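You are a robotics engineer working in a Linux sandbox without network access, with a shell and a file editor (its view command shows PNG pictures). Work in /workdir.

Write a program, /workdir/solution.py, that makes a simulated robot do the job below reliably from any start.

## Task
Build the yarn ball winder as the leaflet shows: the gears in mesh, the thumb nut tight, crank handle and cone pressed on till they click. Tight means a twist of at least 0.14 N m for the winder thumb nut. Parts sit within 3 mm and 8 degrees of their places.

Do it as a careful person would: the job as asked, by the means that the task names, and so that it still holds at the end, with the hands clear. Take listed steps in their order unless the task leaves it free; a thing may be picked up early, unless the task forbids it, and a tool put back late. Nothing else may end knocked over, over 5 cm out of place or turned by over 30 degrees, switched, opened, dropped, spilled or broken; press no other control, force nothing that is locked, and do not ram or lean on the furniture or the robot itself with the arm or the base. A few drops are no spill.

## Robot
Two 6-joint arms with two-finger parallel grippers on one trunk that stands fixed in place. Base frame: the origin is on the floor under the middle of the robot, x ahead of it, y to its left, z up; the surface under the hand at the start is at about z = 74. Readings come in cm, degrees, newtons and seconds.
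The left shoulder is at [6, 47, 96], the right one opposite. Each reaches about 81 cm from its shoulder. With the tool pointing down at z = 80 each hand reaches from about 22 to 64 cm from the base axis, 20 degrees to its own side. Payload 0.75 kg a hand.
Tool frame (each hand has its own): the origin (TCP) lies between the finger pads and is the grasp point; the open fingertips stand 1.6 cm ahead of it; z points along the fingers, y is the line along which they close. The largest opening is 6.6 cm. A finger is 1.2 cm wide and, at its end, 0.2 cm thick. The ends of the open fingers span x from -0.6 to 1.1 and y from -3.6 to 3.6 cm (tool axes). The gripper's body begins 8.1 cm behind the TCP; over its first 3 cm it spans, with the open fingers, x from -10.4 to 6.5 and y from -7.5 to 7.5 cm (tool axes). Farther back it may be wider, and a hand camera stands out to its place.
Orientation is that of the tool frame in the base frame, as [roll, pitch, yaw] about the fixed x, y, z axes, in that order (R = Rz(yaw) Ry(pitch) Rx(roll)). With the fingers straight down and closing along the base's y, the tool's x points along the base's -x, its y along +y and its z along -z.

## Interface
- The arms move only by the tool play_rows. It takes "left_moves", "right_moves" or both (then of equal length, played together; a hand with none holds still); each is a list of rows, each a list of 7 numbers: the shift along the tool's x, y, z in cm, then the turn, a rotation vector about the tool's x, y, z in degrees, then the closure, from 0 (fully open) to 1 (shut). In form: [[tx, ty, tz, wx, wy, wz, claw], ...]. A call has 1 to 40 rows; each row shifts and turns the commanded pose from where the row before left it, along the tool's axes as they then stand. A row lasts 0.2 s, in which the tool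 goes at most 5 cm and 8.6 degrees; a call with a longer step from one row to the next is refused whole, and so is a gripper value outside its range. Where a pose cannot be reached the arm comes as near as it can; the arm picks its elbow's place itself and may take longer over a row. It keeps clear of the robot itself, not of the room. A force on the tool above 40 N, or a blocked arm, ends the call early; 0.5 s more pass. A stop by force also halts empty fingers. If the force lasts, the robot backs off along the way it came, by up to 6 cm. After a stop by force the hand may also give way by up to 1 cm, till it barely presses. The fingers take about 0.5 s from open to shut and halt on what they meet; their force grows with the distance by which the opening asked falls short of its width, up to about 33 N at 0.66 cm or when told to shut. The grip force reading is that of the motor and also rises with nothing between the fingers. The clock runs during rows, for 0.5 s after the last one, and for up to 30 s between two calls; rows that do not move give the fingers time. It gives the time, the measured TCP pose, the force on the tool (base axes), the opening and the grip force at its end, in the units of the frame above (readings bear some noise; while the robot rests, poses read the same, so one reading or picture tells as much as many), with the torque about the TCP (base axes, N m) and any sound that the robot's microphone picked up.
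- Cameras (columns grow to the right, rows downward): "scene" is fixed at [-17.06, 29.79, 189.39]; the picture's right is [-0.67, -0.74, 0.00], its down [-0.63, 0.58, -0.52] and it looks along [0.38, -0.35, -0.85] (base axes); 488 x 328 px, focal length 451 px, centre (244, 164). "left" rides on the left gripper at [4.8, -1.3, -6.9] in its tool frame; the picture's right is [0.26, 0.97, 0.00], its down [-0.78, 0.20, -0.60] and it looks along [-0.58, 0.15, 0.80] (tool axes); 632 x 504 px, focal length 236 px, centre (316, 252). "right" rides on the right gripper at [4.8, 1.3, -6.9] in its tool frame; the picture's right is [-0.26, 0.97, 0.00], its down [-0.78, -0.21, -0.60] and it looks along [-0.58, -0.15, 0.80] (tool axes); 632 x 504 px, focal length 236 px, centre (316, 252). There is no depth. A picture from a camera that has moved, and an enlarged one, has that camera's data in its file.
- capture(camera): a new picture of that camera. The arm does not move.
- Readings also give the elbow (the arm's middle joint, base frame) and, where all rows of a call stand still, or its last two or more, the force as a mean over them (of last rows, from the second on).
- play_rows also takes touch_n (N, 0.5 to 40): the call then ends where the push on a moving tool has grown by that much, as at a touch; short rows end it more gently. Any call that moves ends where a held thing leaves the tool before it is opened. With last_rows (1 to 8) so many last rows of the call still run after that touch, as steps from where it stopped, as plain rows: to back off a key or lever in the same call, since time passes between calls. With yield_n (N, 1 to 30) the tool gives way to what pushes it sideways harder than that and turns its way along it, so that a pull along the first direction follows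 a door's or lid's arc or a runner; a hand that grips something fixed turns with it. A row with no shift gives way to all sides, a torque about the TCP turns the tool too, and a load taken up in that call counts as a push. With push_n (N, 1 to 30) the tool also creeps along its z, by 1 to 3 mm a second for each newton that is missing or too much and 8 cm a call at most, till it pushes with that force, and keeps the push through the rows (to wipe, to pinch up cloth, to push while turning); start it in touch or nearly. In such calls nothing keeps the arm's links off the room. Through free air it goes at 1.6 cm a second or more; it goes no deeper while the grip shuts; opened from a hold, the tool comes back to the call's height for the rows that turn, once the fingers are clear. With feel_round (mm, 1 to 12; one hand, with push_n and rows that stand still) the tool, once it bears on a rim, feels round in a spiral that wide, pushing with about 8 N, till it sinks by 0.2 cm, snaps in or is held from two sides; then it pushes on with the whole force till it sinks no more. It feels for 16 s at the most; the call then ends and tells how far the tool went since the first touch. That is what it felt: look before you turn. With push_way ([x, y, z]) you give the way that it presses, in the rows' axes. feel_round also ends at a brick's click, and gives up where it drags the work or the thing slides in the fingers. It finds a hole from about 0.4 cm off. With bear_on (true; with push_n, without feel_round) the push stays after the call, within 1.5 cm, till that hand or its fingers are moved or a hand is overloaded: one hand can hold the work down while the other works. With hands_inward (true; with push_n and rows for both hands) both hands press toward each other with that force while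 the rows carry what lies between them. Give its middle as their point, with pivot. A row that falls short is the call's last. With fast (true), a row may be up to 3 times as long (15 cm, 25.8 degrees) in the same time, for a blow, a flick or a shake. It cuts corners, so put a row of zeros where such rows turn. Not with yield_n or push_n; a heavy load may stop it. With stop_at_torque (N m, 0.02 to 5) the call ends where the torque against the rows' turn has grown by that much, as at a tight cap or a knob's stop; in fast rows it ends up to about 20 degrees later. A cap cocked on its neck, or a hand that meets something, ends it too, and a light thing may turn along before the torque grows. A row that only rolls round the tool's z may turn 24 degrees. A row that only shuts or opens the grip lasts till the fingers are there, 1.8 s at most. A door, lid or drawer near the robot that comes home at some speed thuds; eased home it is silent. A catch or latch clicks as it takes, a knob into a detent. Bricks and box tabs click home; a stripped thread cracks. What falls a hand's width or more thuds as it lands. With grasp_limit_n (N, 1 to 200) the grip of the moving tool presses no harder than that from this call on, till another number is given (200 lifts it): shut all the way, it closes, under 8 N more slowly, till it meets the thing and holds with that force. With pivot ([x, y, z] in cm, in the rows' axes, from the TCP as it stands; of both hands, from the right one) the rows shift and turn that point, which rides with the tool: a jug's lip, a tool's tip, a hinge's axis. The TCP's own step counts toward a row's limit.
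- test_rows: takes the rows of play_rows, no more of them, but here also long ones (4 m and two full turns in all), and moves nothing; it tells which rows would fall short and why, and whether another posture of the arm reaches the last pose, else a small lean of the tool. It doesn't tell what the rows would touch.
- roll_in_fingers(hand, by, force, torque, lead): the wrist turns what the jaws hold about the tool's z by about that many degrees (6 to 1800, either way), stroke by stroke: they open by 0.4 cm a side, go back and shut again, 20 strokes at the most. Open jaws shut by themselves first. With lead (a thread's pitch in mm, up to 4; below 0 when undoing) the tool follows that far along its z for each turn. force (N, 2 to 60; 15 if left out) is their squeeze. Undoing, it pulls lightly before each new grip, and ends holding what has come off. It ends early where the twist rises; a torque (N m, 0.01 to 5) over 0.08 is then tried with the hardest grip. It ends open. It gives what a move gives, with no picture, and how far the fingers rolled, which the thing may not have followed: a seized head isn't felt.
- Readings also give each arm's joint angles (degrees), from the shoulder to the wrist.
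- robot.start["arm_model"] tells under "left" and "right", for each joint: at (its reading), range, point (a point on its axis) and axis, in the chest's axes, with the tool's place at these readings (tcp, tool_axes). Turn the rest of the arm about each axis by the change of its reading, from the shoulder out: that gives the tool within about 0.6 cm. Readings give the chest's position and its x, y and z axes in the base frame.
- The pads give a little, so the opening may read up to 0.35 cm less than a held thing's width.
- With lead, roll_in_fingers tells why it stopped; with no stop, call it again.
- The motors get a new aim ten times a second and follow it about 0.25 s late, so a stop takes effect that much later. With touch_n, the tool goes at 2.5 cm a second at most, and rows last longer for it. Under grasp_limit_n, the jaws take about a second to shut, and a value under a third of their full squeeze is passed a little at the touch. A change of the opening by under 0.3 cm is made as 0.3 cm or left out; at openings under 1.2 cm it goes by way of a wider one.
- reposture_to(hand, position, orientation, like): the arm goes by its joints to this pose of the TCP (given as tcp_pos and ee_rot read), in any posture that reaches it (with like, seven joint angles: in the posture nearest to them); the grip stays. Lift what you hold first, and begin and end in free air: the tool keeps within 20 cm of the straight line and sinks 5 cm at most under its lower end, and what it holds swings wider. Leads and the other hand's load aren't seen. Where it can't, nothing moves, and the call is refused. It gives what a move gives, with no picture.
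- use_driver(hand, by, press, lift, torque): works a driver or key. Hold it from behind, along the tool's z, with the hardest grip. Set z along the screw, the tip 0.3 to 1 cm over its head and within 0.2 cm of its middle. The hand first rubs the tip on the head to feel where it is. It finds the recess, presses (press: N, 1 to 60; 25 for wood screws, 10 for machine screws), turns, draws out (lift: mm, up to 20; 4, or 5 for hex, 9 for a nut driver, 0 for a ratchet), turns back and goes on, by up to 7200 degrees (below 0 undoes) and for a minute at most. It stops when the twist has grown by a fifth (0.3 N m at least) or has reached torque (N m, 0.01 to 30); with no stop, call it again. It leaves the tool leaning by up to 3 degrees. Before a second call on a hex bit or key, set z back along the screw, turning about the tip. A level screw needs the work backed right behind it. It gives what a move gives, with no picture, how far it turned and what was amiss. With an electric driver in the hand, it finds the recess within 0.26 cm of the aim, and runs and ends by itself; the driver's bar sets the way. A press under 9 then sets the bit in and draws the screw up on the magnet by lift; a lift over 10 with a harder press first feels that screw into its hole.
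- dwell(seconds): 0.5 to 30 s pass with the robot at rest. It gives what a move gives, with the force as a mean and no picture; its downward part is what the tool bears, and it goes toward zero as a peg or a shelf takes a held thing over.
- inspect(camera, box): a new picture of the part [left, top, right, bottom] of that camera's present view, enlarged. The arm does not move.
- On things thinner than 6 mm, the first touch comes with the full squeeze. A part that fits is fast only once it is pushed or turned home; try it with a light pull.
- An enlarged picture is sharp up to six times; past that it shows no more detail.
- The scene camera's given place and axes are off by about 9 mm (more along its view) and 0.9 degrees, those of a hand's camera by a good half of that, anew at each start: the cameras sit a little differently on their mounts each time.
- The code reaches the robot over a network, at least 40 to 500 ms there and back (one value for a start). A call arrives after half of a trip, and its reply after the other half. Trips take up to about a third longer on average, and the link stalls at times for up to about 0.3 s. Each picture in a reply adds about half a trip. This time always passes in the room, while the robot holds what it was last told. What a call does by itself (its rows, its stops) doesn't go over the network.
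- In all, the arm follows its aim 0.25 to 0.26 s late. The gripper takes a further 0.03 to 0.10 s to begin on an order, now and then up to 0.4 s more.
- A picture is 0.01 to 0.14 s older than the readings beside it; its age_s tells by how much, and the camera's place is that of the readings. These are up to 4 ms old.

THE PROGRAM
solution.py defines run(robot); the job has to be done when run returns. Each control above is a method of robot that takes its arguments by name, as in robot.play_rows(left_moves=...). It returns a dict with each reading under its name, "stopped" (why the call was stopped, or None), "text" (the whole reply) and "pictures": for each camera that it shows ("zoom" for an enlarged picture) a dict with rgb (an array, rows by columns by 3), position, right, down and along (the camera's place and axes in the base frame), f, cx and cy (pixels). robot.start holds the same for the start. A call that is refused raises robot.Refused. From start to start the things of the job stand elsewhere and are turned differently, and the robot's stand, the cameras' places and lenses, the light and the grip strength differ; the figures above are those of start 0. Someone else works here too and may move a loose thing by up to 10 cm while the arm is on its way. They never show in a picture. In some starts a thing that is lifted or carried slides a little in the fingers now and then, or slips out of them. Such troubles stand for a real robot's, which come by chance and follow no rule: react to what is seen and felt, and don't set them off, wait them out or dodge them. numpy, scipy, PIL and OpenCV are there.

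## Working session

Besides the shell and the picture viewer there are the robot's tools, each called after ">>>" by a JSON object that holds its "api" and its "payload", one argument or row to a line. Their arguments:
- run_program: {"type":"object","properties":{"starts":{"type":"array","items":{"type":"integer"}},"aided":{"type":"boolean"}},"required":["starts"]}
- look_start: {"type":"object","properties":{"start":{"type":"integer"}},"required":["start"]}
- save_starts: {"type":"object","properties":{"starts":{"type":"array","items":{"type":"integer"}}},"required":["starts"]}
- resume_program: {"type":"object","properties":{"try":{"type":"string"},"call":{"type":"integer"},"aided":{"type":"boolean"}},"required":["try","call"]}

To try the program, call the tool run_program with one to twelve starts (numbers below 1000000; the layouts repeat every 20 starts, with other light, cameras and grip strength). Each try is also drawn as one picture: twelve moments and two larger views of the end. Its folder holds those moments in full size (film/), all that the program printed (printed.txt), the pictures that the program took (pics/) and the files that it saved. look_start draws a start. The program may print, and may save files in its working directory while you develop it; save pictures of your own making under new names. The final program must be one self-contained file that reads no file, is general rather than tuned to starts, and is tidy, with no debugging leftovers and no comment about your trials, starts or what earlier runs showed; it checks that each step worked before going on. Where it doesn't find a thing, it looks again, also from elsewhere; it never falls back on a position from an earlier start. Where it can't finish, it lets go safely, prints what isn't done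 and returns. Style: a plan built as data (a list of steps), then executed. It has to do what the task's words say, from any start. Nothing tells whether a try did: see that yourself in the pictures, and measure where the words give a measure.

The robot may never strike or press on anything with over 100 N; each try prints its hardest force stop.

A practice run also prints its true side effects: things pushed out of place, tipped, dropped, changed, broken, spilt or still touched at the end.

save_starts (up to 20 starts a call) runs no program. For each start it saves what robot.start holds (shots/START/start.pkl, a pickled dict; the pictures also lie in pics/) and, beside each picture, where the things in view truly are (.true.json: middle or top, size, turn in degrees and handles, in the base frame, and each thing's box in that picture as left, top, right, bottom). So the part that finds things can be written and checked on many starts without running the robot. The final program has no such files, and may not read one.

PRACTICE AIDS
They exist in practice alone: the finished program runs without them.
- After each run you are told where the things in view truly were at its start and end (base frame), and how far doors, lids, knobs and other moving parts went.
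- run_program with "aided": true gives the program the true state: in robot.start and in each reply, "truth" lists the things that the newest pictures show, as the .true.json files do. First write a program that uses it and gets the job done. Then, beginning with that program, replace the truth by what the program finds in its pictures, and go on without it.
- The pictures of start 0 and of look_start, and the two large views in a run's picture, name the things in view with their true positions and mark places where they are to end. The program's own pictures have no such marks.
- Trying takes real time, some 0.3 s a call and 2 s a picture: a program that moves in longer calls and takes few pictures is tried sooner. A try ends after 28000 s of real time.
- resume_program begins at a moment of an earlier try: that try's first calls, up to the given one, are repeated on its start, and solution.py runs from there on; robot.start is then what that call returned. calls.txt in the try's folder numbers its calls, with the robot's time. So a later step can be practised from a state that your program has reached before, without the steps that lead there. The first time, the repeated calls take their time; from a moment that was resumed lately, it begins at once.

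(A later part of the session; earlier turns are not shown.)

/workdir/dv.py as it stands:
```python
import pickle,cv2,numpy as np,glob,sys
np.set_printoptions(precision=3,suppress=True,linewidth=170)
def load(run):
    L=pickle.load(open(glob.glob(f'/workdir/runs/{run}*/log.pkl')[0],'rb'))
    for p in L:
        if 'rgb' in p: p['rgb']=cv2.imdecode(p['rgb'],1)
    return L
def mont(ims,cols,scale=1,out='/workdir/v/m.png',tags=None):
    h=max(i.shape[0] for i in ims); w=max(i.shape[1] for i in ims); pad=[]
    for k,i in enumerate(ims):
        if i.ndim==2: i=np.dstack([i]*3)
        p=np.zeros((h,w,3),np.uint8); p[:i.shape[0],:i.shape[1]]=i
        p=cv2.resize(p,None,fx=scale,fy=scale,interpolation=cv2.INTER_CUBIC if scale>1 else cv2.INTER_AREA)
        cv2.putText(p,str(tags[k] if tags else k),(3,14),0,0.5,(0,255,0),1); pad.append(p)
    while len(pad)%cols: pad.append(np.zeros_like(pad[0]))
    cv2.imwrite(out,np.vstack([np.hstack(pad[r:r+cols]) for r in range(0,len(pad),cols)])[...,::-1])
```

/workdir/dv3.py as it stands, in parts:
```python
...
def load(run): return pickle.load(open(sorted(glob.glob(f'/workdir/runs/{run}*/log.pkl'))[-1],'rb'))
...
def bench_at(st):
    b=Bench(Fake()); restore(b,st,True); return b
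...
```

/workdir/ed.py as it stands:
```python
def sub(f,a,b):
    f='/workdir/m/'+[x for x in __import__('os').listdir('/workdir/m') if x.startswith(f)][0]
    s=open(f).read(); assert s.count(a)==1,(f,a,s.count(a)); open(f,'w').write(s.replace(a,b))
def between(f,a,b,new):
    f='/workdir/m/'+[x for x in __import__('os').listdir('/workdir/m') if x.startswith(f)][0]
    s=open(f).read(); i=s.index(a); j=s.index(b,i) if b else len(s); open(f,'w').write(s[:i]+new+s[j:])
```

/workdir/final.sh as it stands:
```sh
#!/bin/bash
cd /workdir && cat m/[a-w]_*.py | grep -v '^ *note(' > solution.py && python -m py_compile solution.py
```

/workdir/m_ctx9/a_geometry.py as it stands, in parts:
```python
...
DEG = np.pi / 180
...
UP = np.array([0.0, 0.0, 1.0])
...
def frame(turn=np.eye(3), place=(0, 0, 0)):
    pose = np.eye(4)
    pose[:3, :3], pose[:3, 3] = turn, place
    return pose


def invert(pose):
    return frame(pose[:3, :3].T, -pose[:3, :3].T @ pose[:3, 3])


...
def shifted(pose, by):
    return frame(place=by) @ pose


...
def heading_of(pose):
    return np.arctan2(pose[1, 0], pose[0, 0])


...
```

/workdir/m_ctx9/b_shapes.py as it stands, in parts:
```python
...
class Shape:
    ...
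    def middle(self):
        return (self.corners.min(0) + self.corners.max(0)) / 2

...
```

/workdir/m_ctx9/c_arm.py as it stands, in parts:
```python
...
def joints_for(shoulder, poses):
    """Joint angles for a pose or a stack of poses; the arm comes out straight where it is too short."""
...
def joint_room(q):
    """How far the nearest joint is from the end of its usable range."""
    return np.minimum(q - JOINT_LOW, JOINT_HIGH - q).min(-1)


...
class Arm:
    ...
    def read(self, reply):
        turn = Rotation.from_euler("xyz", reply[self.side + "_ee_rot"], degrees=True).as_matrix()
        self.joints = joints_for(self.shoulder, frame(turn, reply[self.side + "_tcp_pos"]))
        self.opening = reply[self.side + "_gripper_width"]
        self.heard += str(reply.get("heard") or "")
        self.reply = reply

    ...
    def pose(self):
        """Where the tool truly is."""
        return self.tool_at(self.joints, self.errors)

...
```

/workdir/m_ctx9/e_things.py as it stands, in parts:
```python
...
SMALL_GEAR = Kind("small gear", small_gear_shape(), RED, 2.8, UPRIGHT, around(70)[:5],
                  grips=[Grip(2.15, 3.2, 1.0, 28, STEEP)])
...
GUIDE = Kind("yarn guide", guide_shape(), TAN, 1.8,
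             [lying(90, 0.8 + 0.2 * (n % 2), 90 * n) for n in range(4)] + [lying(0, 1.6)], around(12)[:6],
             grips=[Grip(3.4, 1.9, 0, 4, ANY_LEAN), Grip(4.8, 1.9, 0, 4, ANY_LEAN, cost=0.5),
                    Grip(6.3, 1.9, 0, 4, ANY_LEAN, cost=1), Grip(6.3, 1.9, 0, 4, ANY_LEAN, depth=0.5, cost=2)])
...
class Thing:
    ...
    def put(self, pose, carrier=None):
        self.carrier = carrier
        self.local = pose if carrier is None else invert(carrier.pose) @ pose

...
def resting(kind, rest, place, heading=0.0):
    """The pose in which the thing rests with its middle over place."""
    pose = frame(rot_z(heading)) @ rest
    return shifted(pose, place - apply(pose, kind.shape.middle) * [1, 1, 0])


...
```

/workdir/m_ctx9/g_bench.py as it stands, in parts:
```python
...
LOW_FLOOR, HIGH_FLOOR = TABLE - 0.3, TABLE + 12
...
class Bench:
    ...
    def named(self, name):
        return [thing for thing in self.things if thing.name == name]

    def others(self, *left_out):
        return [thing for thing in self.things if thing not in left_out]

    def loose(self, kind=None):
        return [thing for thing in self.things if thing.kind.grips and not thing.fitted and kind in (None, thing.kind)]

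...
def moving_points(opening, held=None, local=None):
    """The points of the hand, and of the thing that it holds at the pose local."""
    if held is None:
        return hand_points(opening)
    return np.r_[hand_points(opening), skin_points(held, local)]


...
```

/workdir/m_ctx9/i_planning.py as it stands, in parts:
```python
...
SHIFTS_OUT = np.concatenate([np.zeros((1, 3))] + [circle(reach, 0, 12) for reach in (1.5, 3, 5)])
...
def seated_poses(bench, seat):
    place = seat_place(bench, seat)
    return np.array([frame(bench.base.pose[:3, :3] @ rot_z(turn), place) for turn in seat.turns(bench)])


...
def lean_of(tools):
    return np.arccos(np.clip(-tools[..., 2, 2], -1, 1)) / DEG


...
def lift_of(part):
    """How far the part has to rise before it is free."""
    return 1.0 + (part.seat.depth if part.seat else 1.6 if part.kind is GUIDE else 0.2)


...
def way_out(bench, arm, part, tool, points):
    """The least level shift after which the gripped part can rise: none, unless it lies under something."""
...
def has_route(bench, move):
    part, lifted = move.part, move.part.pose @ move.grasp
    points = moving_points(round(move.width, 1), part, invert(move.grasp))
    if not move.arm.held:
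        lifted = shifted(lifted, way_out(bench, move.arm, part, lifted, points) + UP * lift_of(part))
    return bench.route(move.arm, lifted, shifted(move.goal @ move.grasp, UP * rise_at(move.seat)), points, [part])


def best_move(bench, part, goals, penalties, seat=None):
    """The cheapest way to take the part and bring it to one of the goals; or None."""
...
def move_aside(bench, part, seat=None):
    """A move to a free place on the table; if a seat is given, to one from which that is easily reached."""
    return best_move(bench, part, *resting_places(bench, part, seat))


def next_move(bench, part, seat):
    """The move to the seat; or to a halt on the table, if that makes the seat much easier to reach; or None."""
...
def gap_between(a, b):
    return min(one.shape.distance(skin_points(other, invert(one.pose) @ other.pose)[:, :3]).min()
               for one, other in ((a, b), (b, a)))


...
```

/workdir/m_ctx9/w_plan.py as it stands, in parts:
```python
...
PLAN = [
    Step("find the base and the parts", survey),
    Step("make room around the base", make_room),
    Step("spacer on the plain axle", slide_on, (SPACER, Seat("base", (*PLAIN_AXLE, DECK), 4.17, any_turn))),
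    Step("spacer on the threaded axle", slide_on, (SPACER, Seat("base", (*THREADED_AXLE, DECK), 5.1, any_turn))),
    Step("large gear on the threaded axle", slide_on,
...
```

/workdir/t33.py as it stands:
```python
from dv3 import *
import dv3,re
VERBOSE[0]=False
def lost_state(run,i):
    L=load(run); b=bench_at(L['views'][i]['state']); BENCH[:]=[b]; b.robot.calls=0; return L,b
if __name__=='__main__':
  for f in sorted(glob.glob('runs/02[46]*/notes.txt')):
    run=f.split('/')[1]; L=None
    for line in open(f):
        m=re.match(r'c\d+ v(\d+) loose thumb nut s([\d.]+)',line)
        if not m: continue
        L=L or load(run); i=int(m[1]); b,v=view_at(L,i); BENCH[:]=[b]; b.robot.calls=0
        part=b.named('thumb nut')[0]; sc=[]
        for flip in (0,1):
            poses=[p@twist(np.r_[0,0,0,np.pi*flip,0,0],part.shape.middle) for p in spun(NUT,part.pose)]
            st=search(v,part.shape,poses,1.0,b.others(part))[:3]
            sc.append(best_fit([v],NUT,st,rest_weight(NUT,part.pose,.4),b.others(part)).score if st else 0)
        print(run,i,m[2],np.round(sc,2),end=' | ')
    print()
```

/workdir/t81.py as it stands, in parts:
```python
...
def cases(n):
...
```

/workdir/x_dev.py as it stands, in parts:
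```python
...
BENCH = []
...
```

```bash
cd /workdir && cat t81.py; cat > t83.py <<'E'
from t33 import *
import dv3,time
L=load('041_start81')
b=bench_at(L['views'][8]['state']); BENCH[:]=[b]; b.robot.calls=0
b.floor=LOW_FLOOR
for t in b.things: print(t.name, t.middle, t.fitted)
part=b.loose(SMALL_GEAR)[0]; seat=PLAN[5].arguments[1]
G=best_move.__globals__
hr=G['has_route']
def spy(bench,move):
    r=hr(bench,move)
    lifted=move.part.pose@move.grasp
    pts=moving_points(round(move.width,1),move.part,invert(move.grasp))
    print('  ',move.arm.side,round(float(move.cost),2),'lean',round(lean_of(lifted)),lifted[:3,0],'shift',way_out(bench,move.arm,move.part,lifted,pts),'goal',move.goal[:3,3],bool(r))
    return r
G['has_route']=spy
t=time.time(); m=next_move(b,part,seat); print(m and (m.cost,m.goal[:3,3]),time.time()-t)
E
python t83.py | cut -c1-170 | head -90
```

```text
# parts put down close to the winder or other things: is there a move?
from t33 import *
def cases(n):
    rng=np.random.default_rng(1); out=[]
    runs=[f.split('/')[1] for f in sorted(glob.glob('runs/034*/log.pkl')+glob.glob('runs/030*/log.pkl'))]
    states={r:load(r)['states'] for r in runs}
    for step in (3,4,5,6,7,8):
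        k=0
        while k<n*(1 if step>4 else .4):
            r=rng.choice(runs); st=copy.deepcopy(states[r][f's{step}'][1]); b=bench_at(st); kind,seat=PLAN[step].arguments
            if not b.loose(kind): continue
            p=b.loose(kind)[0]
            place=b.base.middle*[1,1,0]+[rng.uniform(-14,14),rng.uniform(-22,22),74]
            p.put(resting(kind,kind.rests[0],place,rng.uniform(0,6.28)))
            g=min(gap_between(p,o) for o in b.others(p)); gw=min(gap_between(p,o) for o in b.others(p) if o.fitted or o.name in('base','holder'))
            if g<0.03 or gw>1.2 or place[0]<b.edge+2: continue
            k+=1; out.append((r,step,state_of(b),b.things.index(p)))
    return out
if sys.argv[1]=='make':
    pickle.dump(cases(40),open('/tmp/cases.pkl','wb')); sys.exit()
C=pickle.load(open('/tmp/cases.pkl','rb'))
ids=eval(sys.argv[2]) if len(sys.argv)>2 else range(len(C))
for i in list(ids)[int(sys.argv[1])::2]:
    r,step,st,j=C[i]; b=bench_at(st); BENCH[:]=[b]; b.robot.calls=0; p=b.things[j]; kind,seat=PLAN[step].arguments
    t0=time.time(); loc=apply(invert(b.base.pose),p.middle)[:2]; hd=np.arctan2(*(invert(b.base.pose)@p.pose)[1::-1,2])/DEG
    try:
        m=choose_move(b,[p],seat)
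        if m is None: raise Setback
        res=f"{'ok' if m.part is p else 'other'} {m.cost:.1f} {m.arm.side} lean{lean_of(m.part.pose@m.grasp):.0f} w{m.width}"
    except Setback:
        w=way_to_shove(b,p); res="FAIL" if not w else f"DRAG {w[0].side} lean{lean_of(w[1]):.0f} {(w[2]-w[1])[:2,3]}"
    print(i,kind.name,res,loc.round(1),round(hd),f"{time.time()-t0:.0f}s",flush=True)
robot's deck [-0.75  0.   82.  ] False
base [ 48.371 -12.666  77.478] False
leaflet [79.734 -8.898 87.283] False
large gear [ 48.386 -18.877  78.672] True
holder [54.248 12.424 75.6  ] False
yarn guide [55.013 15.324 79.75 ] False
cone [ 61.004 -20.999  76.495] False
spacer [ 48.388 -18.874  76.472] True
spacer [48.364 -9.64  76.482] True
thumb nut [37.28   3.754 74.61 ] False
crank handle [31.876 10.084 74.905] False
small gear [ 40.753 -18.842  76.   ] False
   right 0.71 lean 8 [0.989 0.051 0.139] shift [-2.598  1.5    0.   ] goal [48.363 -9.64  76.982] False
   right 0.82 lean 8 [0.989 0.051 0.139] shift [-2.598  1.5    0.   ] goal [48.363 -9.64  76.982] False
   right 0.79 lean 8 [0.989 0.051 0.139] shift [-2.598  1.5    0.   ] goal [48.363 -9.64  76.982] False
   right 0.82 lean 8 [0.989 0.051 0.139] shift [-2.598  1.5    0.   ] goal [48.363 -9.64  76.982] False
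   right 0.84 lean 8 [0.989 0.051 0.139] shift [-2.598  1.5    0.   ] goal [48.363 -9.64  76.982] False
   right 1.07 lean 8 [0.989 0.051 0.139] shift [-2.598  1.5    0.   ] goal [48.363 -9.64  76.982] False
   right 1.09 lean 16 [-0.96  -0.049 -0.276] shift [-2.598  1.5    0.   ] goal [48.363 -9.64  76.982] False
   right 1.1 lean 16 [-0.96  -0.049 -0.276] shift [-2.598  1.5    0.   ] goal [48.363 -9.64  76.982] False
   right 0.99 lean 8 [0.989 0.051 0.139] shift [-2.598  1.5    0.   ] goal [48.363 -9.64  76.982] False
   right 1.01 lean 16 [-0.96  -0.049 -0.276] shift [-2.598  1.5    0.   ] goal [48.363 -9.64  76.982] False
   right 1.14 lean 16 [-0.96  -0.049 -0.276] shift [-2.598  1.5    0.   ] goal [48.363 -9.64  76.982] False
   right 1.05 lean 16 [-0.96  -0.049 -0.276] shift [-2.598  1.5    0.   ] goal [48.363 -9.64  76.982] False
   right 1.14 lean 16 [-0.96  -0.049 -0.276] shift [-2.598  1.5    0.   ] goal [48.363 -9.64  76.982] False
   right 1.18 lean 16 [-0.96  -0.049 -0.276] shift [-2.598  1.5    0.   ] goal [48.363 -9.64  76.982] False
   right 1.35 lean 8 [0.989 0.051 0.139] shift [-2.598  1.5    0.   ] goal [48.363 -9.64  76.982] False
   right 1.34 lean 8 [0.989 0.051 0.139] shift [-2.598  1.5    0.   ] goal [48.363 -9.64  76.982] False
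   right 1.38 lean 16 [-0.96  -0.049 -0.276] shift [-2.598  1.5    0.   ] goal [48.363 -9.64  76.982] False
   right 1.76 lean 16 [0.96  0.049 0.276] shift [-2.598  1.5    0.   ] goal [48.363 -9.64  76.982] False
   right 1.71 lean 16 [0.96  0.049 0.276] shift [-2.598  1.5    0.   ] goal [48.363 -9.64  76.982] False
   right 1.64 lean 8 [0.989 0.051 0.139] shift [-2.598  1.5    0.   ] goal [48.363 -9.64  76.982] False
   right 1.77 lean 24 [-0.912 -0.047 -0.407] shift [-2.598  1.5    0.   ] goal [48.363 -9.64  76.982] False
   right 1.79 lean 24 [-0.912 -0.047 -0.407] shift [-2.598  1.5    0.   ] goal [48.363 -9.64  76.982] False
   right 1.84 lean 24 [-0.912 -0.047 -0.407] shift [-2.598  1.5    0.   ] goal [48.363 -9.64  76.982] False
   right 1.74 lean 24 [-0.912 -0.047 -0.407] shift [-2.598  1.5    0.   ] goal [48.363 -9.64  76.982] False
   right 1.74 lean 24 [-0.912 -0.047 -0.407] shift [-2.598  1.5    0.   ] goal [48.363 -9.64  76.982] False
   right 1.75 lean 16 [0.96  0.049 0.276] shift [-2.598  1.5    0.   ] goal [48.363 -9.64  76.982] False
   right 3.75 lean 8 [0.989 0.051 0.139] shift [-2.598  1.5    0.   ] goal [48.363 -9.64  76.982] False
   right 3.86 lean 8 [0.989 0.051 0.139] shift [-2.598  1.5    0.   ] goal [48.363 -9.64  76.982] False
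   right 3.83 lean 8 [0.989 0.051 0.139] shift [-2.598  1.5    0.   ] goal [48.363 -9.64  76.982] False
   right 3.86 lean 8 [0.989 0.051 0.139] shift [-2.598  1.5    0.   ] goal [48.363 -9.64  76.982] False
   right 3.88 lean 8 [0.989 0.051 0.139] shift [-2.598  1.5    0.   ] goal [48.363 -9.64  76.982] False
   right 4.1 lean 16 [-0.96  -0.049 -0.276] shift [-2.598  1.5    0.   ] goal [48.363 -9.64  76.982] False
   right 3.99 lean 8 [0.989 0.051 0.139] shift [-2.598  1.5    0.   ] goal [48.363 -9.64  76.982] False
   right 4.0 lean 16 [-0.96  -0.049 -0.276] shift [-2.598  1.5    0.   ] goal [48.363 -9.64  76.982] False
   right 4.03 lean 8 [0.989 0.051 0.139] shift [-2.598  1.5    0.   ] goal [48.363 -9.64  76.982] False
   right 4.03 lean 16 [-0.96  -0.049 -0.276] shift [-2.598  1.5    0.   ] goal [48.363 -9.64  76.982] False
   right 4.03 lean 16 [-0.96  -0.049 -0.276] shift [-2.598  1.5    0.   ] goal [48.363 -9.64  76.982] False
   right 4.07 lean 16 [-0.96  -0.049 -0.276] shift [-2.598  1.5    0.   ] goal [48.363 -9.64  76.982] False
   right 4.16 lean 16 [-0.96  -0.049 -0.276] shift [-2.598  1.5    0.   ] goal [48.363 -9.64  76.982] False
   right 4.19 lean 16 [-0.96  -0.049 -0.276] shift [-2.598  1.5    0.   ] goal [48.363 -9.64  76.982] False
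   right 4.39 lean 8 [0.989 0.051 0.139] shift [-2.598  1.5    0.   ] goal [48.363 -9.64  76.982] False
   right 4.38 lean 8 [0.989 0.051 0.139] shift [-2.598  1.5    0.   ] goal [48.363 -9.64  76.982] False
   right 4.39 lean 16 [-0.96  -0.049 -0.276] shift [-2.598  1.5    0.   ] goal [48.363 -9.64  76.982] False
   right 4.76 lean 16 [0.96  0.049 0.276] shift [-2.598  1.5    0.   ] goal [48.363 -9.64  76.982] False
   right 4.63 lean 16 [0.96  0.049 0.276] shift [-2.598  1.5    0.   ] goal [48.363 -9.64  76.982] False
   right 4.68 lean 8 [0.989 0.051 0.139] shift [-2.598  1.5    0.   ] goal [48.363 -9.64  76.982] False
   right 4.79 lean 24 [-0.912 -0.047 -0.407] shift [-2.598  1.5    0.   ] goal [48.363 -9.64  76.982] False
   right 4.7 lean 24 [-0.912 -0.047 -0.407] shift [-2.598  1.5    0.   ] goal [48.363 -9.64  76.982] False
   right 4.75 lean 16 [0.96  0.049 0.276] shift [-2.598  1.5    0.   ] goal [48.363 -9.64  76.982] False
   right 4.76 lean 24 [-0.912 -0.047 -0.407] shift [-2.598  1.5    0.   ] goal [48.363 -9.64  76.982] False
   right 4.78 lean 24 [-0.912 -0.047 -0.407] shift [-2.598  1.5    0.   ] goal [48.363 -9.64  76.982] False
   right 4.78 lean 24 [-0.912 -0.047 -0.407] shift [-2.598  1.5    0.   ] goal [48.363 -9.64  76.982] False
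   right 1.07 lean 8 [0.989 0.051 0.139] shift [-2.598  1.5    0.   ] goal [ 43.5 -37.   74. ] False
   right 1.08 lean 8 [0.989 0.051 0.139] shift [-2.598  1.5    0.   ] goal [ 48.5 -37.   74. ] False
   right 1.08 lean 8 [0.989 0.051 0.139] shift [-2.598  1.5    0.   ] goal [ 48.5 -37.   74. ] False
   right 1.09 lean 8 [0.989 0.051 0.139] shift [-2.598  1.5    0.   ] goal [ 43.5 -37.   74. ] False
   right 1.1 lean 8 [0.989 0.051 0.139] shift [-2.598  1.5    0.   ] goal [ 46.  -39.5  74. ] False
   right 1.1 lean 8 [0.989 0.051 0.139] shift [-2.598  1.5    0.   ] goal [ 43.5 -37.   74. ] False
   right 1.11 lean 8 [0.989 0.051 0.139] shift [-2.598  1.5    0.   ] goal [ 48.5 -37.   74. ] False
   right 1.11 lean 8 [0.989 0.051 0.139] shift [-2.598  1.5    0.   ] goal [ 46.  -39.5  74. ] False
   right 1.11 lean 8 [0.989 0.051 0.139] shift [-2.598  1.5    0.   ] goal [ 43.5 -37.   74. ] False
   right 1.12 lean 8 [0.989 0.051 0.139] shift [-2.598  1.5    0.   ] goal [ 48.5 -37.   74. ] False
   right 1.12 lean 8 [0.989 0.051 0.139] shift [-2.598  1.5    0.   ] goal [ 38.5 -37.   74. ] False
   right 1.12 lean 8 [0.989 0.051 0.139] shift [-2.598  1.5    0.   ] goal [ 46.  -39.5  74. ] False
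   right 1.12 lean 8 [0.989 0.051 0.139] shift [-2.598  1.5    0.   ] goal [ 38.5 -37.   74. ] False
   right 1.13 lean 8 [0.989 0.051 0.139] shift [-2.598  1.5    0.   ] goal [ 51.  -39.5  74. ] False
   right 1.13 lean 8 [0.989 0.051 0.139] shift [-2.598  1.5    0.   ] goal [ 41.  -39.5  74. ] False
   right 1.13 lean 8 [0.989 0.051 0.139] shift [-2.598  1.5    0.   ] goal [ 41.  -39.5  74. ] False
   right 1.13 lean 8 [0.989 0.051 0.139] shift [-2.598  1.5    0.   ] goal [ 38.5 -37.   74. ] False
   right 1.13 lean 8 [0.989 0.051 0.139] shift [-2.598  1.5    0.   ] goal [ 43.5 -37.   74. ] False
   right 1.14 lean 8 [0.989 0.051 0.139] shift [-2.598  1.5    0.   ] goal [ 48.5 -42.   74. ] False
   right 1.14 lean 8 [0.989 0.051 0.139] shift [-2.598  1.5    0.   ] goal [ 51.  -39.5  74. ] False
   right 1.14 lean 8 [0.989 0.051 0.139] shift [-2.598  1.5    0.   ] goal [ 53.5 -37.   74. ] False
   right 1.14 lean 8 [0.989 0.051 0.139] shift [-2.598  1.5    0.   ] goal [ 43.5 -42.   74. ] False
   right 1.14 lean 8 [0.989 0.051 0.139] shift [-2.598  1.5    0.   ] goal [ 53.5 -37.   74. ] False
   right 1.15 lean 8 [0.989 0.051 0.139] shift [-2.598  1.5    0.   ] goal [ 48.5 -42.   74. ] False
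   right 1.15 lean 8 [0.989 0.051 0.139] shift [-2.598  1.5    0.   ] goal [ 43.5 -42.   74. ] False
   right 1.15 lean 8 [0.989 0.051 0.139] shift [-2.598  1.5    0.   ] goal [ 43.5 -37.   74. ] False
```

```bash
cd /workdir && head -12 dv3.py; ls -la /tmp/cases.pkl; cat > t84.py <<'E'
# variants of way_out on tight placements
from t33 import *
G=best_move.__globals__
def variant(v):
    def way_out(bench, arm, part, tool, points):
        for shift in () if part.seat or part.kind is GUIDE else SHIFTS_OUT:
            path = np.r_[np.outer(np.linspace(0, 1, 5), shift) + 0.3 * UP, shift + np.outer(np.arange(1, 6, 0.7), UP)]
            tools = np.array([shifted(tool, step) for step in path])
            if joint_room(joints_for(arm.shoulder, tools[4])) > 0 or not shift.any():
                room = bench.room(tools, points, [part])
                slides = room.min() > min(room[0], 0.3) - 0.1
                rises = room[5:].min() > min(room[5] - 0.05, 1.05)
                ok = {'a': slides and (room[5:].min() > 0.4 or not shift.any()),
                      'b': slides and ((rises and room[5:].min() > 0.4) or not shift.any()),
                      'c': slides and rises and (room[5:].min() > 0.4 or not shift.any())}[v]
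                if ok: return shift
        return np.zeros(3)
    G['way_out']=way_out
C=pickle.load(open('/tmp/cases.pkl','rb'))
for i in list(range(len(C)))[int(sys.argv[1])::2]:
    r,step,st,j=C[i]
    if step<5: continue
    out=[]; t0=time.time()
    for v in 'abc':
        variant(v); b=bench_at(st); BENCH[:]=[b]; b.robot.calls=0; p=b.things[j]; kind,seat=PLAN[step].arguments
        lg=b.named('large gear')[0]; d=np.linalg.norm((p.middle-lg.middle)[:2])
        if d>12: break
        m=best_move(b,p,seated_poses(b,seat),0,seat) or move_aside(b,p)
        out.append('none' if m is None else f'{m.cost:.1f}')
    if out: print(i,kind.name,round(d,1),out,f"{time.time()-t0:.0f}s",flush=True)
E
export OMP_NUM_THREADS=1 OPENBLAS_NUM_THREADS=1; (timeout 560 python t84.py 0 > /tmp/o0.txt 2>&1 & timeout 560 python t84.py 1 > /tmp/o1.txt 2>&1; wait); sort -n /tmp/o0.txt /tmp/o1.txt
```

```text
import glob,pickle,sys,time,copy
exec(''.join(open(f).read() for f in sorted(glob.glob('/workdir/m/[a-w]_*.py')))+open('/workdir/x_dev.py').read())
from dv import mont
def load(run): return pickle.load(open(sorted(glob.glob(f'/workdir/runs/{run}*/log.pkl'))[-1],'rb'))
class Fake:
    class Refused(Exception): pass
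    def __init__(s,lens=None):
        s.start=pickle.load(open('/workdir/shots/0/start.pkl','rb'))
def bench_at(st):
    b=Bench(Fake()); restore(b,st,True); return b
def view_at(L,i,bench=None):
    p=L['views'][i]; b=bench or bench_at(p['state']); a=[a for a in b.arms if a.side==p['side']][0]
-rw-r--r-- 1 agent agent 927677 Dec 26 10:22 /tmp/cases.pkl
33 small gear 9.0 ['0.6', '0.6', '0.6'] 3s
34 small gear 11.4 ['0.4', '0.4', '0.4'] 4s
35 small gear 11.5 ['1.2', '1.2', '1.2'] 1s
36 small gear 10.2 ['0.9', '0.9', '0.9'] 6s
44 small gear 11.7 ['0.9', '0.9', '0.9'] 4s
45 small gear 11.1 ['0.6', '0.6', '0.6'] 5s
46 small gear 11.1 ['0.4', '0.4', '0.4'] 6s
51 small gear 8.0 ['16.2', '16.2', '16.2'] 4s
53 small gear 8.2 ['0.7', '0.7', '0.7'] 4s
54 small gear 11.9 ['0.4', '0.4', '0.4'] 4s
55 small gear 8.3 ['0.4', '0.4', '0.4'] 6s
56 small gear 8.2 ['0.4', '0.4', '0.4'] 6s
59 small gear 9.2 ['0.4', '0.4', '0.4'] 5s
65 small gear 10.8 ['0.6', '0.6', '0.6'] 3s
67 small gear 10.9 ['0.6', '0.6', '0.6'] 5s
70 small gear 11.5 ['0.6', '0.6', '0.6'] 4s
71 small gear 11.5 ['0.6', '0.6', '0.6'] 5s
73 thumb nut 7.5 ['22.2', '22.2', '22.2'] 11s
74 thumb nut 9.5 ['28.4', '28.4', '28.4'] 4s
75 thumb nut 9.2 ['0.7', '0.7', '0.7'] 2s
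78 thumb nut 9.3 ['0.1', '0.1', '0.1'] 3s
82 thumb nut 8.9 ['22.2', '22.2', '22.2'] 5s
83 thumb nut 11.0 ['0.2', '0.2', '0.2'] 3s
87 thumb nut 8.2 ['13.5', '13.5', '13.5'] 13s
89 thumb nut 9.4 ['12.5', '12.5', '12.5'] 11s
90 thumb nut 7.9 ['16.6', '16.6', '16.6'] 5s
92 thumb nut 9.6 ['0.2', '0.2', '0.2'] 3s
94 thumb nut 7.7 ['17.3', '17.3', '17.3'] 9s
96 thumb nut 9.8 ['0.1', '0.1', '0.1'] 3s
97 thumb nut 8.7 ['0.9', '0.9', '0.9'] 3s
100 thumb nut 11.4 ['1.1', '1.1', '1.1'] 2s
101 thumb nut 9.2 ['0.3', '0.3', '0.3'] 3s
102 thumb nut 9.9 ['0.1', '0.1', '0.1'] 2s
104 thumb nut 10.1 ['3.4', '3.4', '3.4'] 6s
106 thumb nut 10.0 ['0.1', '0.1', '0.1'] 3s
110 thumb nut 10.2 ['0.1', '0.1', '0.1'] 3s
112 crank handle 10.6 ['9.5', '9.5', '9.5'] 5s
115 crank handle 8.1 ['42.7', '42.7', '42.7'] 6s
116 crank handle 10.6 ['12.6', '12.6', '12.6'] 5s
117 crank handle 9.4 ['31.8', '31.8', '31.8'] 9s
119 crank handle 10.9 ['9.9', '9.9', '9.9'] 5s
120 crank handle 11.8 ['4.4', '4.4', '4.4'] 2s
121 crank handle 8.5 ['13.0', '13.0', '13.0'] 10s
128 crank handle 9.9 ['5.6', '5.6', '5.6'] 6s
129 crank handle 9.6 ['21.5', '21.5', '21.5'] 4s
131 crank handle 8.3 ['14.1', '14.1', '14.1'] 8s
132 crank handle 10.1 ['9.3', '9.3', '9.3'] 6s
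135 crank handle 8.7 ['none', 'none', 'none'] 4s
137 crank handle 10.7 ['4.1', '4.1', '4.1'] 3s
138 crank handle 7.7 ['4.6', '4.6', '4.6'] 3s
143 crank handle 10.2 ['4.2', '4.2', '4.2'] 3s
146 crank handle 8.7 ['19.7', '19.7', '19.7'] 28s
147 crank handle 8.9 ['22.0', '22.0', '22.0'] 6s
148 crank handle 9.7 ['29.4', '29.4', '29.4'] 5s
149 crank handle 10.0 ['4.3', '4.3', '4.3'] 2s
163 cone 10.9 ['25.2', '25.2', '25.2'] 8s
165 cone 8.7 ['none', 'none', 'none'] 6s
174 cone 11.9 ['29.1', '29.1', '29.1'] 3s
175 cone 10.8 ['10.6', '10.6', '10.6'] 7s
192 small gear 9.7 ['0.6', '0.6', '0.6'] 11s
193 small gear 8.6 ['0.6', '0.6', '0.6'] 5s
194 small gear 8.4 ['0.8', '0.8', '0.8'] 6s
195 small gear 8.1 ['0.6', '0.6', '0.6'] 9s
```

```bash
cd /workdir && cat > t85.py <<'E'
exec(open('t84.py').read().split("C=pickle")[0])
L=load('041_start81'); st=L['views'][8]['state']
rng=np.random.default_rng(int(sys.argv[1]))
for k in range(14):
    ang=np.pi if k==0 else rng.uniform(0,6.28); d=7.63 if k==0 else rng.uniform(7.2,10.3)
    b=bench_at(st); p=b.loose(SMALL_GEAR)[0]; lg=b.named('large gear')[0]
    place=lg.middle*[1,1,0]+[d*np.cos(ang),d*np.sin(ang),74]
    if k: p.put(resting(SMALL_GEAR,frame(),place,rng.uniform(0,6)))
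    if min(gap_between(p,o) for o in b.others(p))<0.05: continue
    pose=p.pose; out=[]
    for v in 'abc':
        variant(v); b=bench_at(st); BENCH[:]=[b]; b.robot.calls=0; b.floor=LOW_FLOOR; p=b.loose(SMALL_GEAR)[0]; p.put(pose); seat=PLAN[5].arguments[1]
        m=best_move(b,p,seated_poses(b,seat),0,seat) or move_aside(b,p)
        out.append('none' if m is None else f'{m.cost:.1f} {way_out(b,m.arm,p,p.pose@m.grasp,moving_points(3.2,p,invert(m.grasp)))[:2] if 0 else G["way_out"](b,m.arm,p,p.pose@m.grasp,moving_points(3.2,p,invert(m.grasp)))[:2]}')
    print(round(d,1),round(ang/DEG),out,flush=True)
E
export OMP_NUM_THREADS=1 OPENBLAS_NUM_THREADS=1; (timeout 500 python t85.py 0 > /tmp/o0.txt 2>&1 & timeout 500 python t85.py 1 > /tmp/o1.txt 2>&1; wait); sort -n /tmp/o0.txt /tmp/o1.txt
```

```text
8.2 341 ['0.7 [0. 0.]', '0.7 [0. 0.]', '0.7 [0. 0.]']
10.0 175 ['none', 'none', '0.6 [-0.75   1.299]']
10.1 184 ['none', 'none', '0.6 [-0.75   1.299]']
```

```bash
cd /workdir && cat > t85.py <<'E'
exec(open('t84.py').read().split("C=pickle")[0])
L=load('041_start81'); st=L['views'][8]['state']
cases=[(d,a) for d in (7.63,8.3,9.0,9.5,9.8,10.1,10.4,10.8) for a in (180,200,335)]
for d,ang in cases[int(sys.argv[1])::2]:
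    ang*=DEG
    b=bench_at(st); p=b.loose(SMALL_GEAR)[0]; lg=b.named('large gear')[0]
    place=lg.middle*[1,1,0]+[d*np.cos(ang),d*np.sin(ang),74]
    p.put(resting(SMALL_GEAR,frame(),place,heading_of(p.pose)))
    g=min((gap_between(p,o),o.name) for o in b.others(p) if o.name!='cone')
    pose=p.pose; out=[]
    for v in 'ac':
        variant(v); b=bench_at(st); b.things=b.others(*b.named('cone')); BENCH[:]=[b]; b.robot.calls=0; b.floor=LOW_FLOOR; p=b.loose(SMALL_GEAR)[0]; p.put(pose); seat=PLAN[5].arguments[1]
        m=best_move(b,p,seated_poses(b,seat),0,seat) or move_aside(b,p)
        out.append('none' if m is None else f'{m.cost:.1f} {G["way_out"](b,m.arm,p,p.pose@m.grasp,moving_points(3.2,p,invert(m.grasp)))[:2]}')
    print(round(d,1),round(ang/DEG),round(g[0],2),g[1],out,flush=True)
E
export OMP_NUM_THREADS=1 OPENBLAS_NUM_THREADS=1; (timeout 560 python t85.py 0 > /tmp/o0.txt 2>&1 & timeout 560 python t85.py 1 > /tmp/o1.txt 2>&1; wait); sort -n /tmp/o0.txt /tmp/o1.txt
```

```text
7.6 180 -0.02 large gear ['none', '0.7 [-2.5   4.33]']
7.6 200 -0.47 base ['0.9 [0. 0.]', '0.9 [0. 0.]']
7.6 335 -0.74 base ['1.0 [0. 0.]', '1.0 [0. 0.]']
8.3 180 0.64 large gear ['0.6 [-2.598  1.5  ]', '0.6 [-2.598  1.5  ]']
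8.3 200 0.16 base ['0.6 [-2.598  1.5  ]', '0.6 [-3.  0.]']
8.3 335 -0.14 base ['0.7 [3. 0.]', '0.7 [3. 0.]']
9.0 180 0.81 large gear ['none', '0.6 [-1.5    2.598]']
9.0 200 0.81 large gear ['0.6 [-1.5  0. ]', '0.6 [-2.598  1.5  ]']
9.0 335 0.5 base ['0.7 [1.5 0. ]', '0.7 [3. 0.]']
9.5 180 1.27 large gear ['none', '0.6 [-1.299  0.75 ]']
9.5 200 1.28 base ['0.6 [-1.299  0.75 ]', '0.6 [-1.5  0. ]']
9.5 335 0.95 base ['0.7 [1.5 0. ]', '0.7 [1.5 0. ]']
9.8 180 1.57 large gear ['0.6 [-0.75   1.299]', '0.6 [-1.299  0.75 ]']
9.8 200 1.56 base ['none', '0.6 [-1.299  0.75 ]']
9.8 335 1.22 base ['0.7 [1.5 0. ]', '0.7 [1.5 0. ]']
10.1 180 1.82 large gear ['none', '0.6 [-0.75   1.299]']
```

```bash
cd /workdir && python - <<'E'
from ed import *
between('i_', 'def way_out(', 'def has_route(', '''def way_out(bench, arm, part, tool, points):
    """The least level shift after which the gripped part can rise freely: none, unless something overhangs it."""
    for shift in () if part.seat or part.kind is GUIDE else SHIFTS_OUT:
        slide = np.array([shifted(tool, share * shift + 0.3 * UP) for share in np.linspace(0, 1, 5)])
        rise = np.array([shifted(tool, shift + height * UP) for height in np.arange(1, 6, 0.7)])
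        if joint_room(joints_for(arm.shoulder, slide[-1])) > 0 or not shift.any():
            sliding, rising = [bench.room(tools, points, [part]) for tools in (slide, rise)]
            least = 0.4 if shift.any() else min(sliding[0], 0.3) - 0.1
            if sliding.min() > min(sliding[0], 0.3) - 0.1 and rising.min() > np.clip(rising[0] - 0.05, least, 1.05):
                return shift
    return np.zeros(3)


''')
E
cat > t86.py <<'E'
from t33 import *
n=0
for f in sorted(glob.glob('runs/03[04]*/log.pkl')):
    L=pickle.load(open(f,'rb')); last=None
    for i,v in enumerate(L['views']):
        st=v['state']
        if not st: continue
        held=[a['held'] for a in st['arms']]
        now=any(h is not None for h in held)
        if now and not last:
            b=bench_at(st); arm=b.arm; p=arm.held
            if p is not None and p.middle[2]<80:
                tool=shifted(arm.pose,-UP*(lift_of(p)+.5)); n+=1
                s=way_out(b,arm,p,tool,moving_points(round(arm.opening,1),p,p.local))
                if s.any(): print(f,i,p.name,p.middle,s,round(lean_of(tool)))
        last=now
print(n)
E
python t86.py
```

```text
runs/030_start50/log.pkl 122 cone [ 23.937 -25.517  78.223] [ 0.75  -1.299  0.   ] 51
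141
```

```bash
cd /workdir && ./final.sh && python t80.py && awk 'length>120' solution.py && cp solution.py final_v3.py && diff final_v2.py final_v3.py
```

```text
unused run
any_turn {'bench'}
either_way {'bench'}
pin_outwards {'bench'}
undefined set()
1619c1619
<     """The least level shift after which the gripped part can rise: none, unless it lies under something."""
---
>     """The least level shift after which the gripped part can rise freely: none, unless something overhangs it."""
1621,1625c1621,1626
<         path = np.r_[np.outer(np.linspace(0, 1, 5), shift) + 0.3 * UP, shift + np.outer(np.arange(1, 6, 0.7), UP)]
<         tools = np.array([shifted(tool, step) for step in path])
<         if joint_room(joints_for(arm.shoulder, tools[4])) > 0 or not shift.any():
<             room = bench.room(tools, points, [part])
<             if room.min() > min(room[0], 0.3) - 0.1 and (room[5:].min() > 0.4 or not shift.any()):
---
>         slide = np.array([shifted(tool, share * shift + 0.3 * UP) for share in np.linspace(0, 1, 5)])
>         rise = np.array([shifted(tool, shift + height * UP) for height in np.arange(1, 6, 0.7)])
>         if joint_room(joints_for(arm.shoulder, slide[-1])) > 0 or not shift.any():
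>             sliding, rising = [bench.room(tools, points, [part]) for tools in (slide, rise)]
>             least = 0.4 if shift.any() else min(sliding[0], 0.3) - 0.1
>             if sliding.min() > min(sliding[0], 0.3) - 0.1 and rising.min() > np.clip(rising[0] - 0.05, least, 1.05):
```

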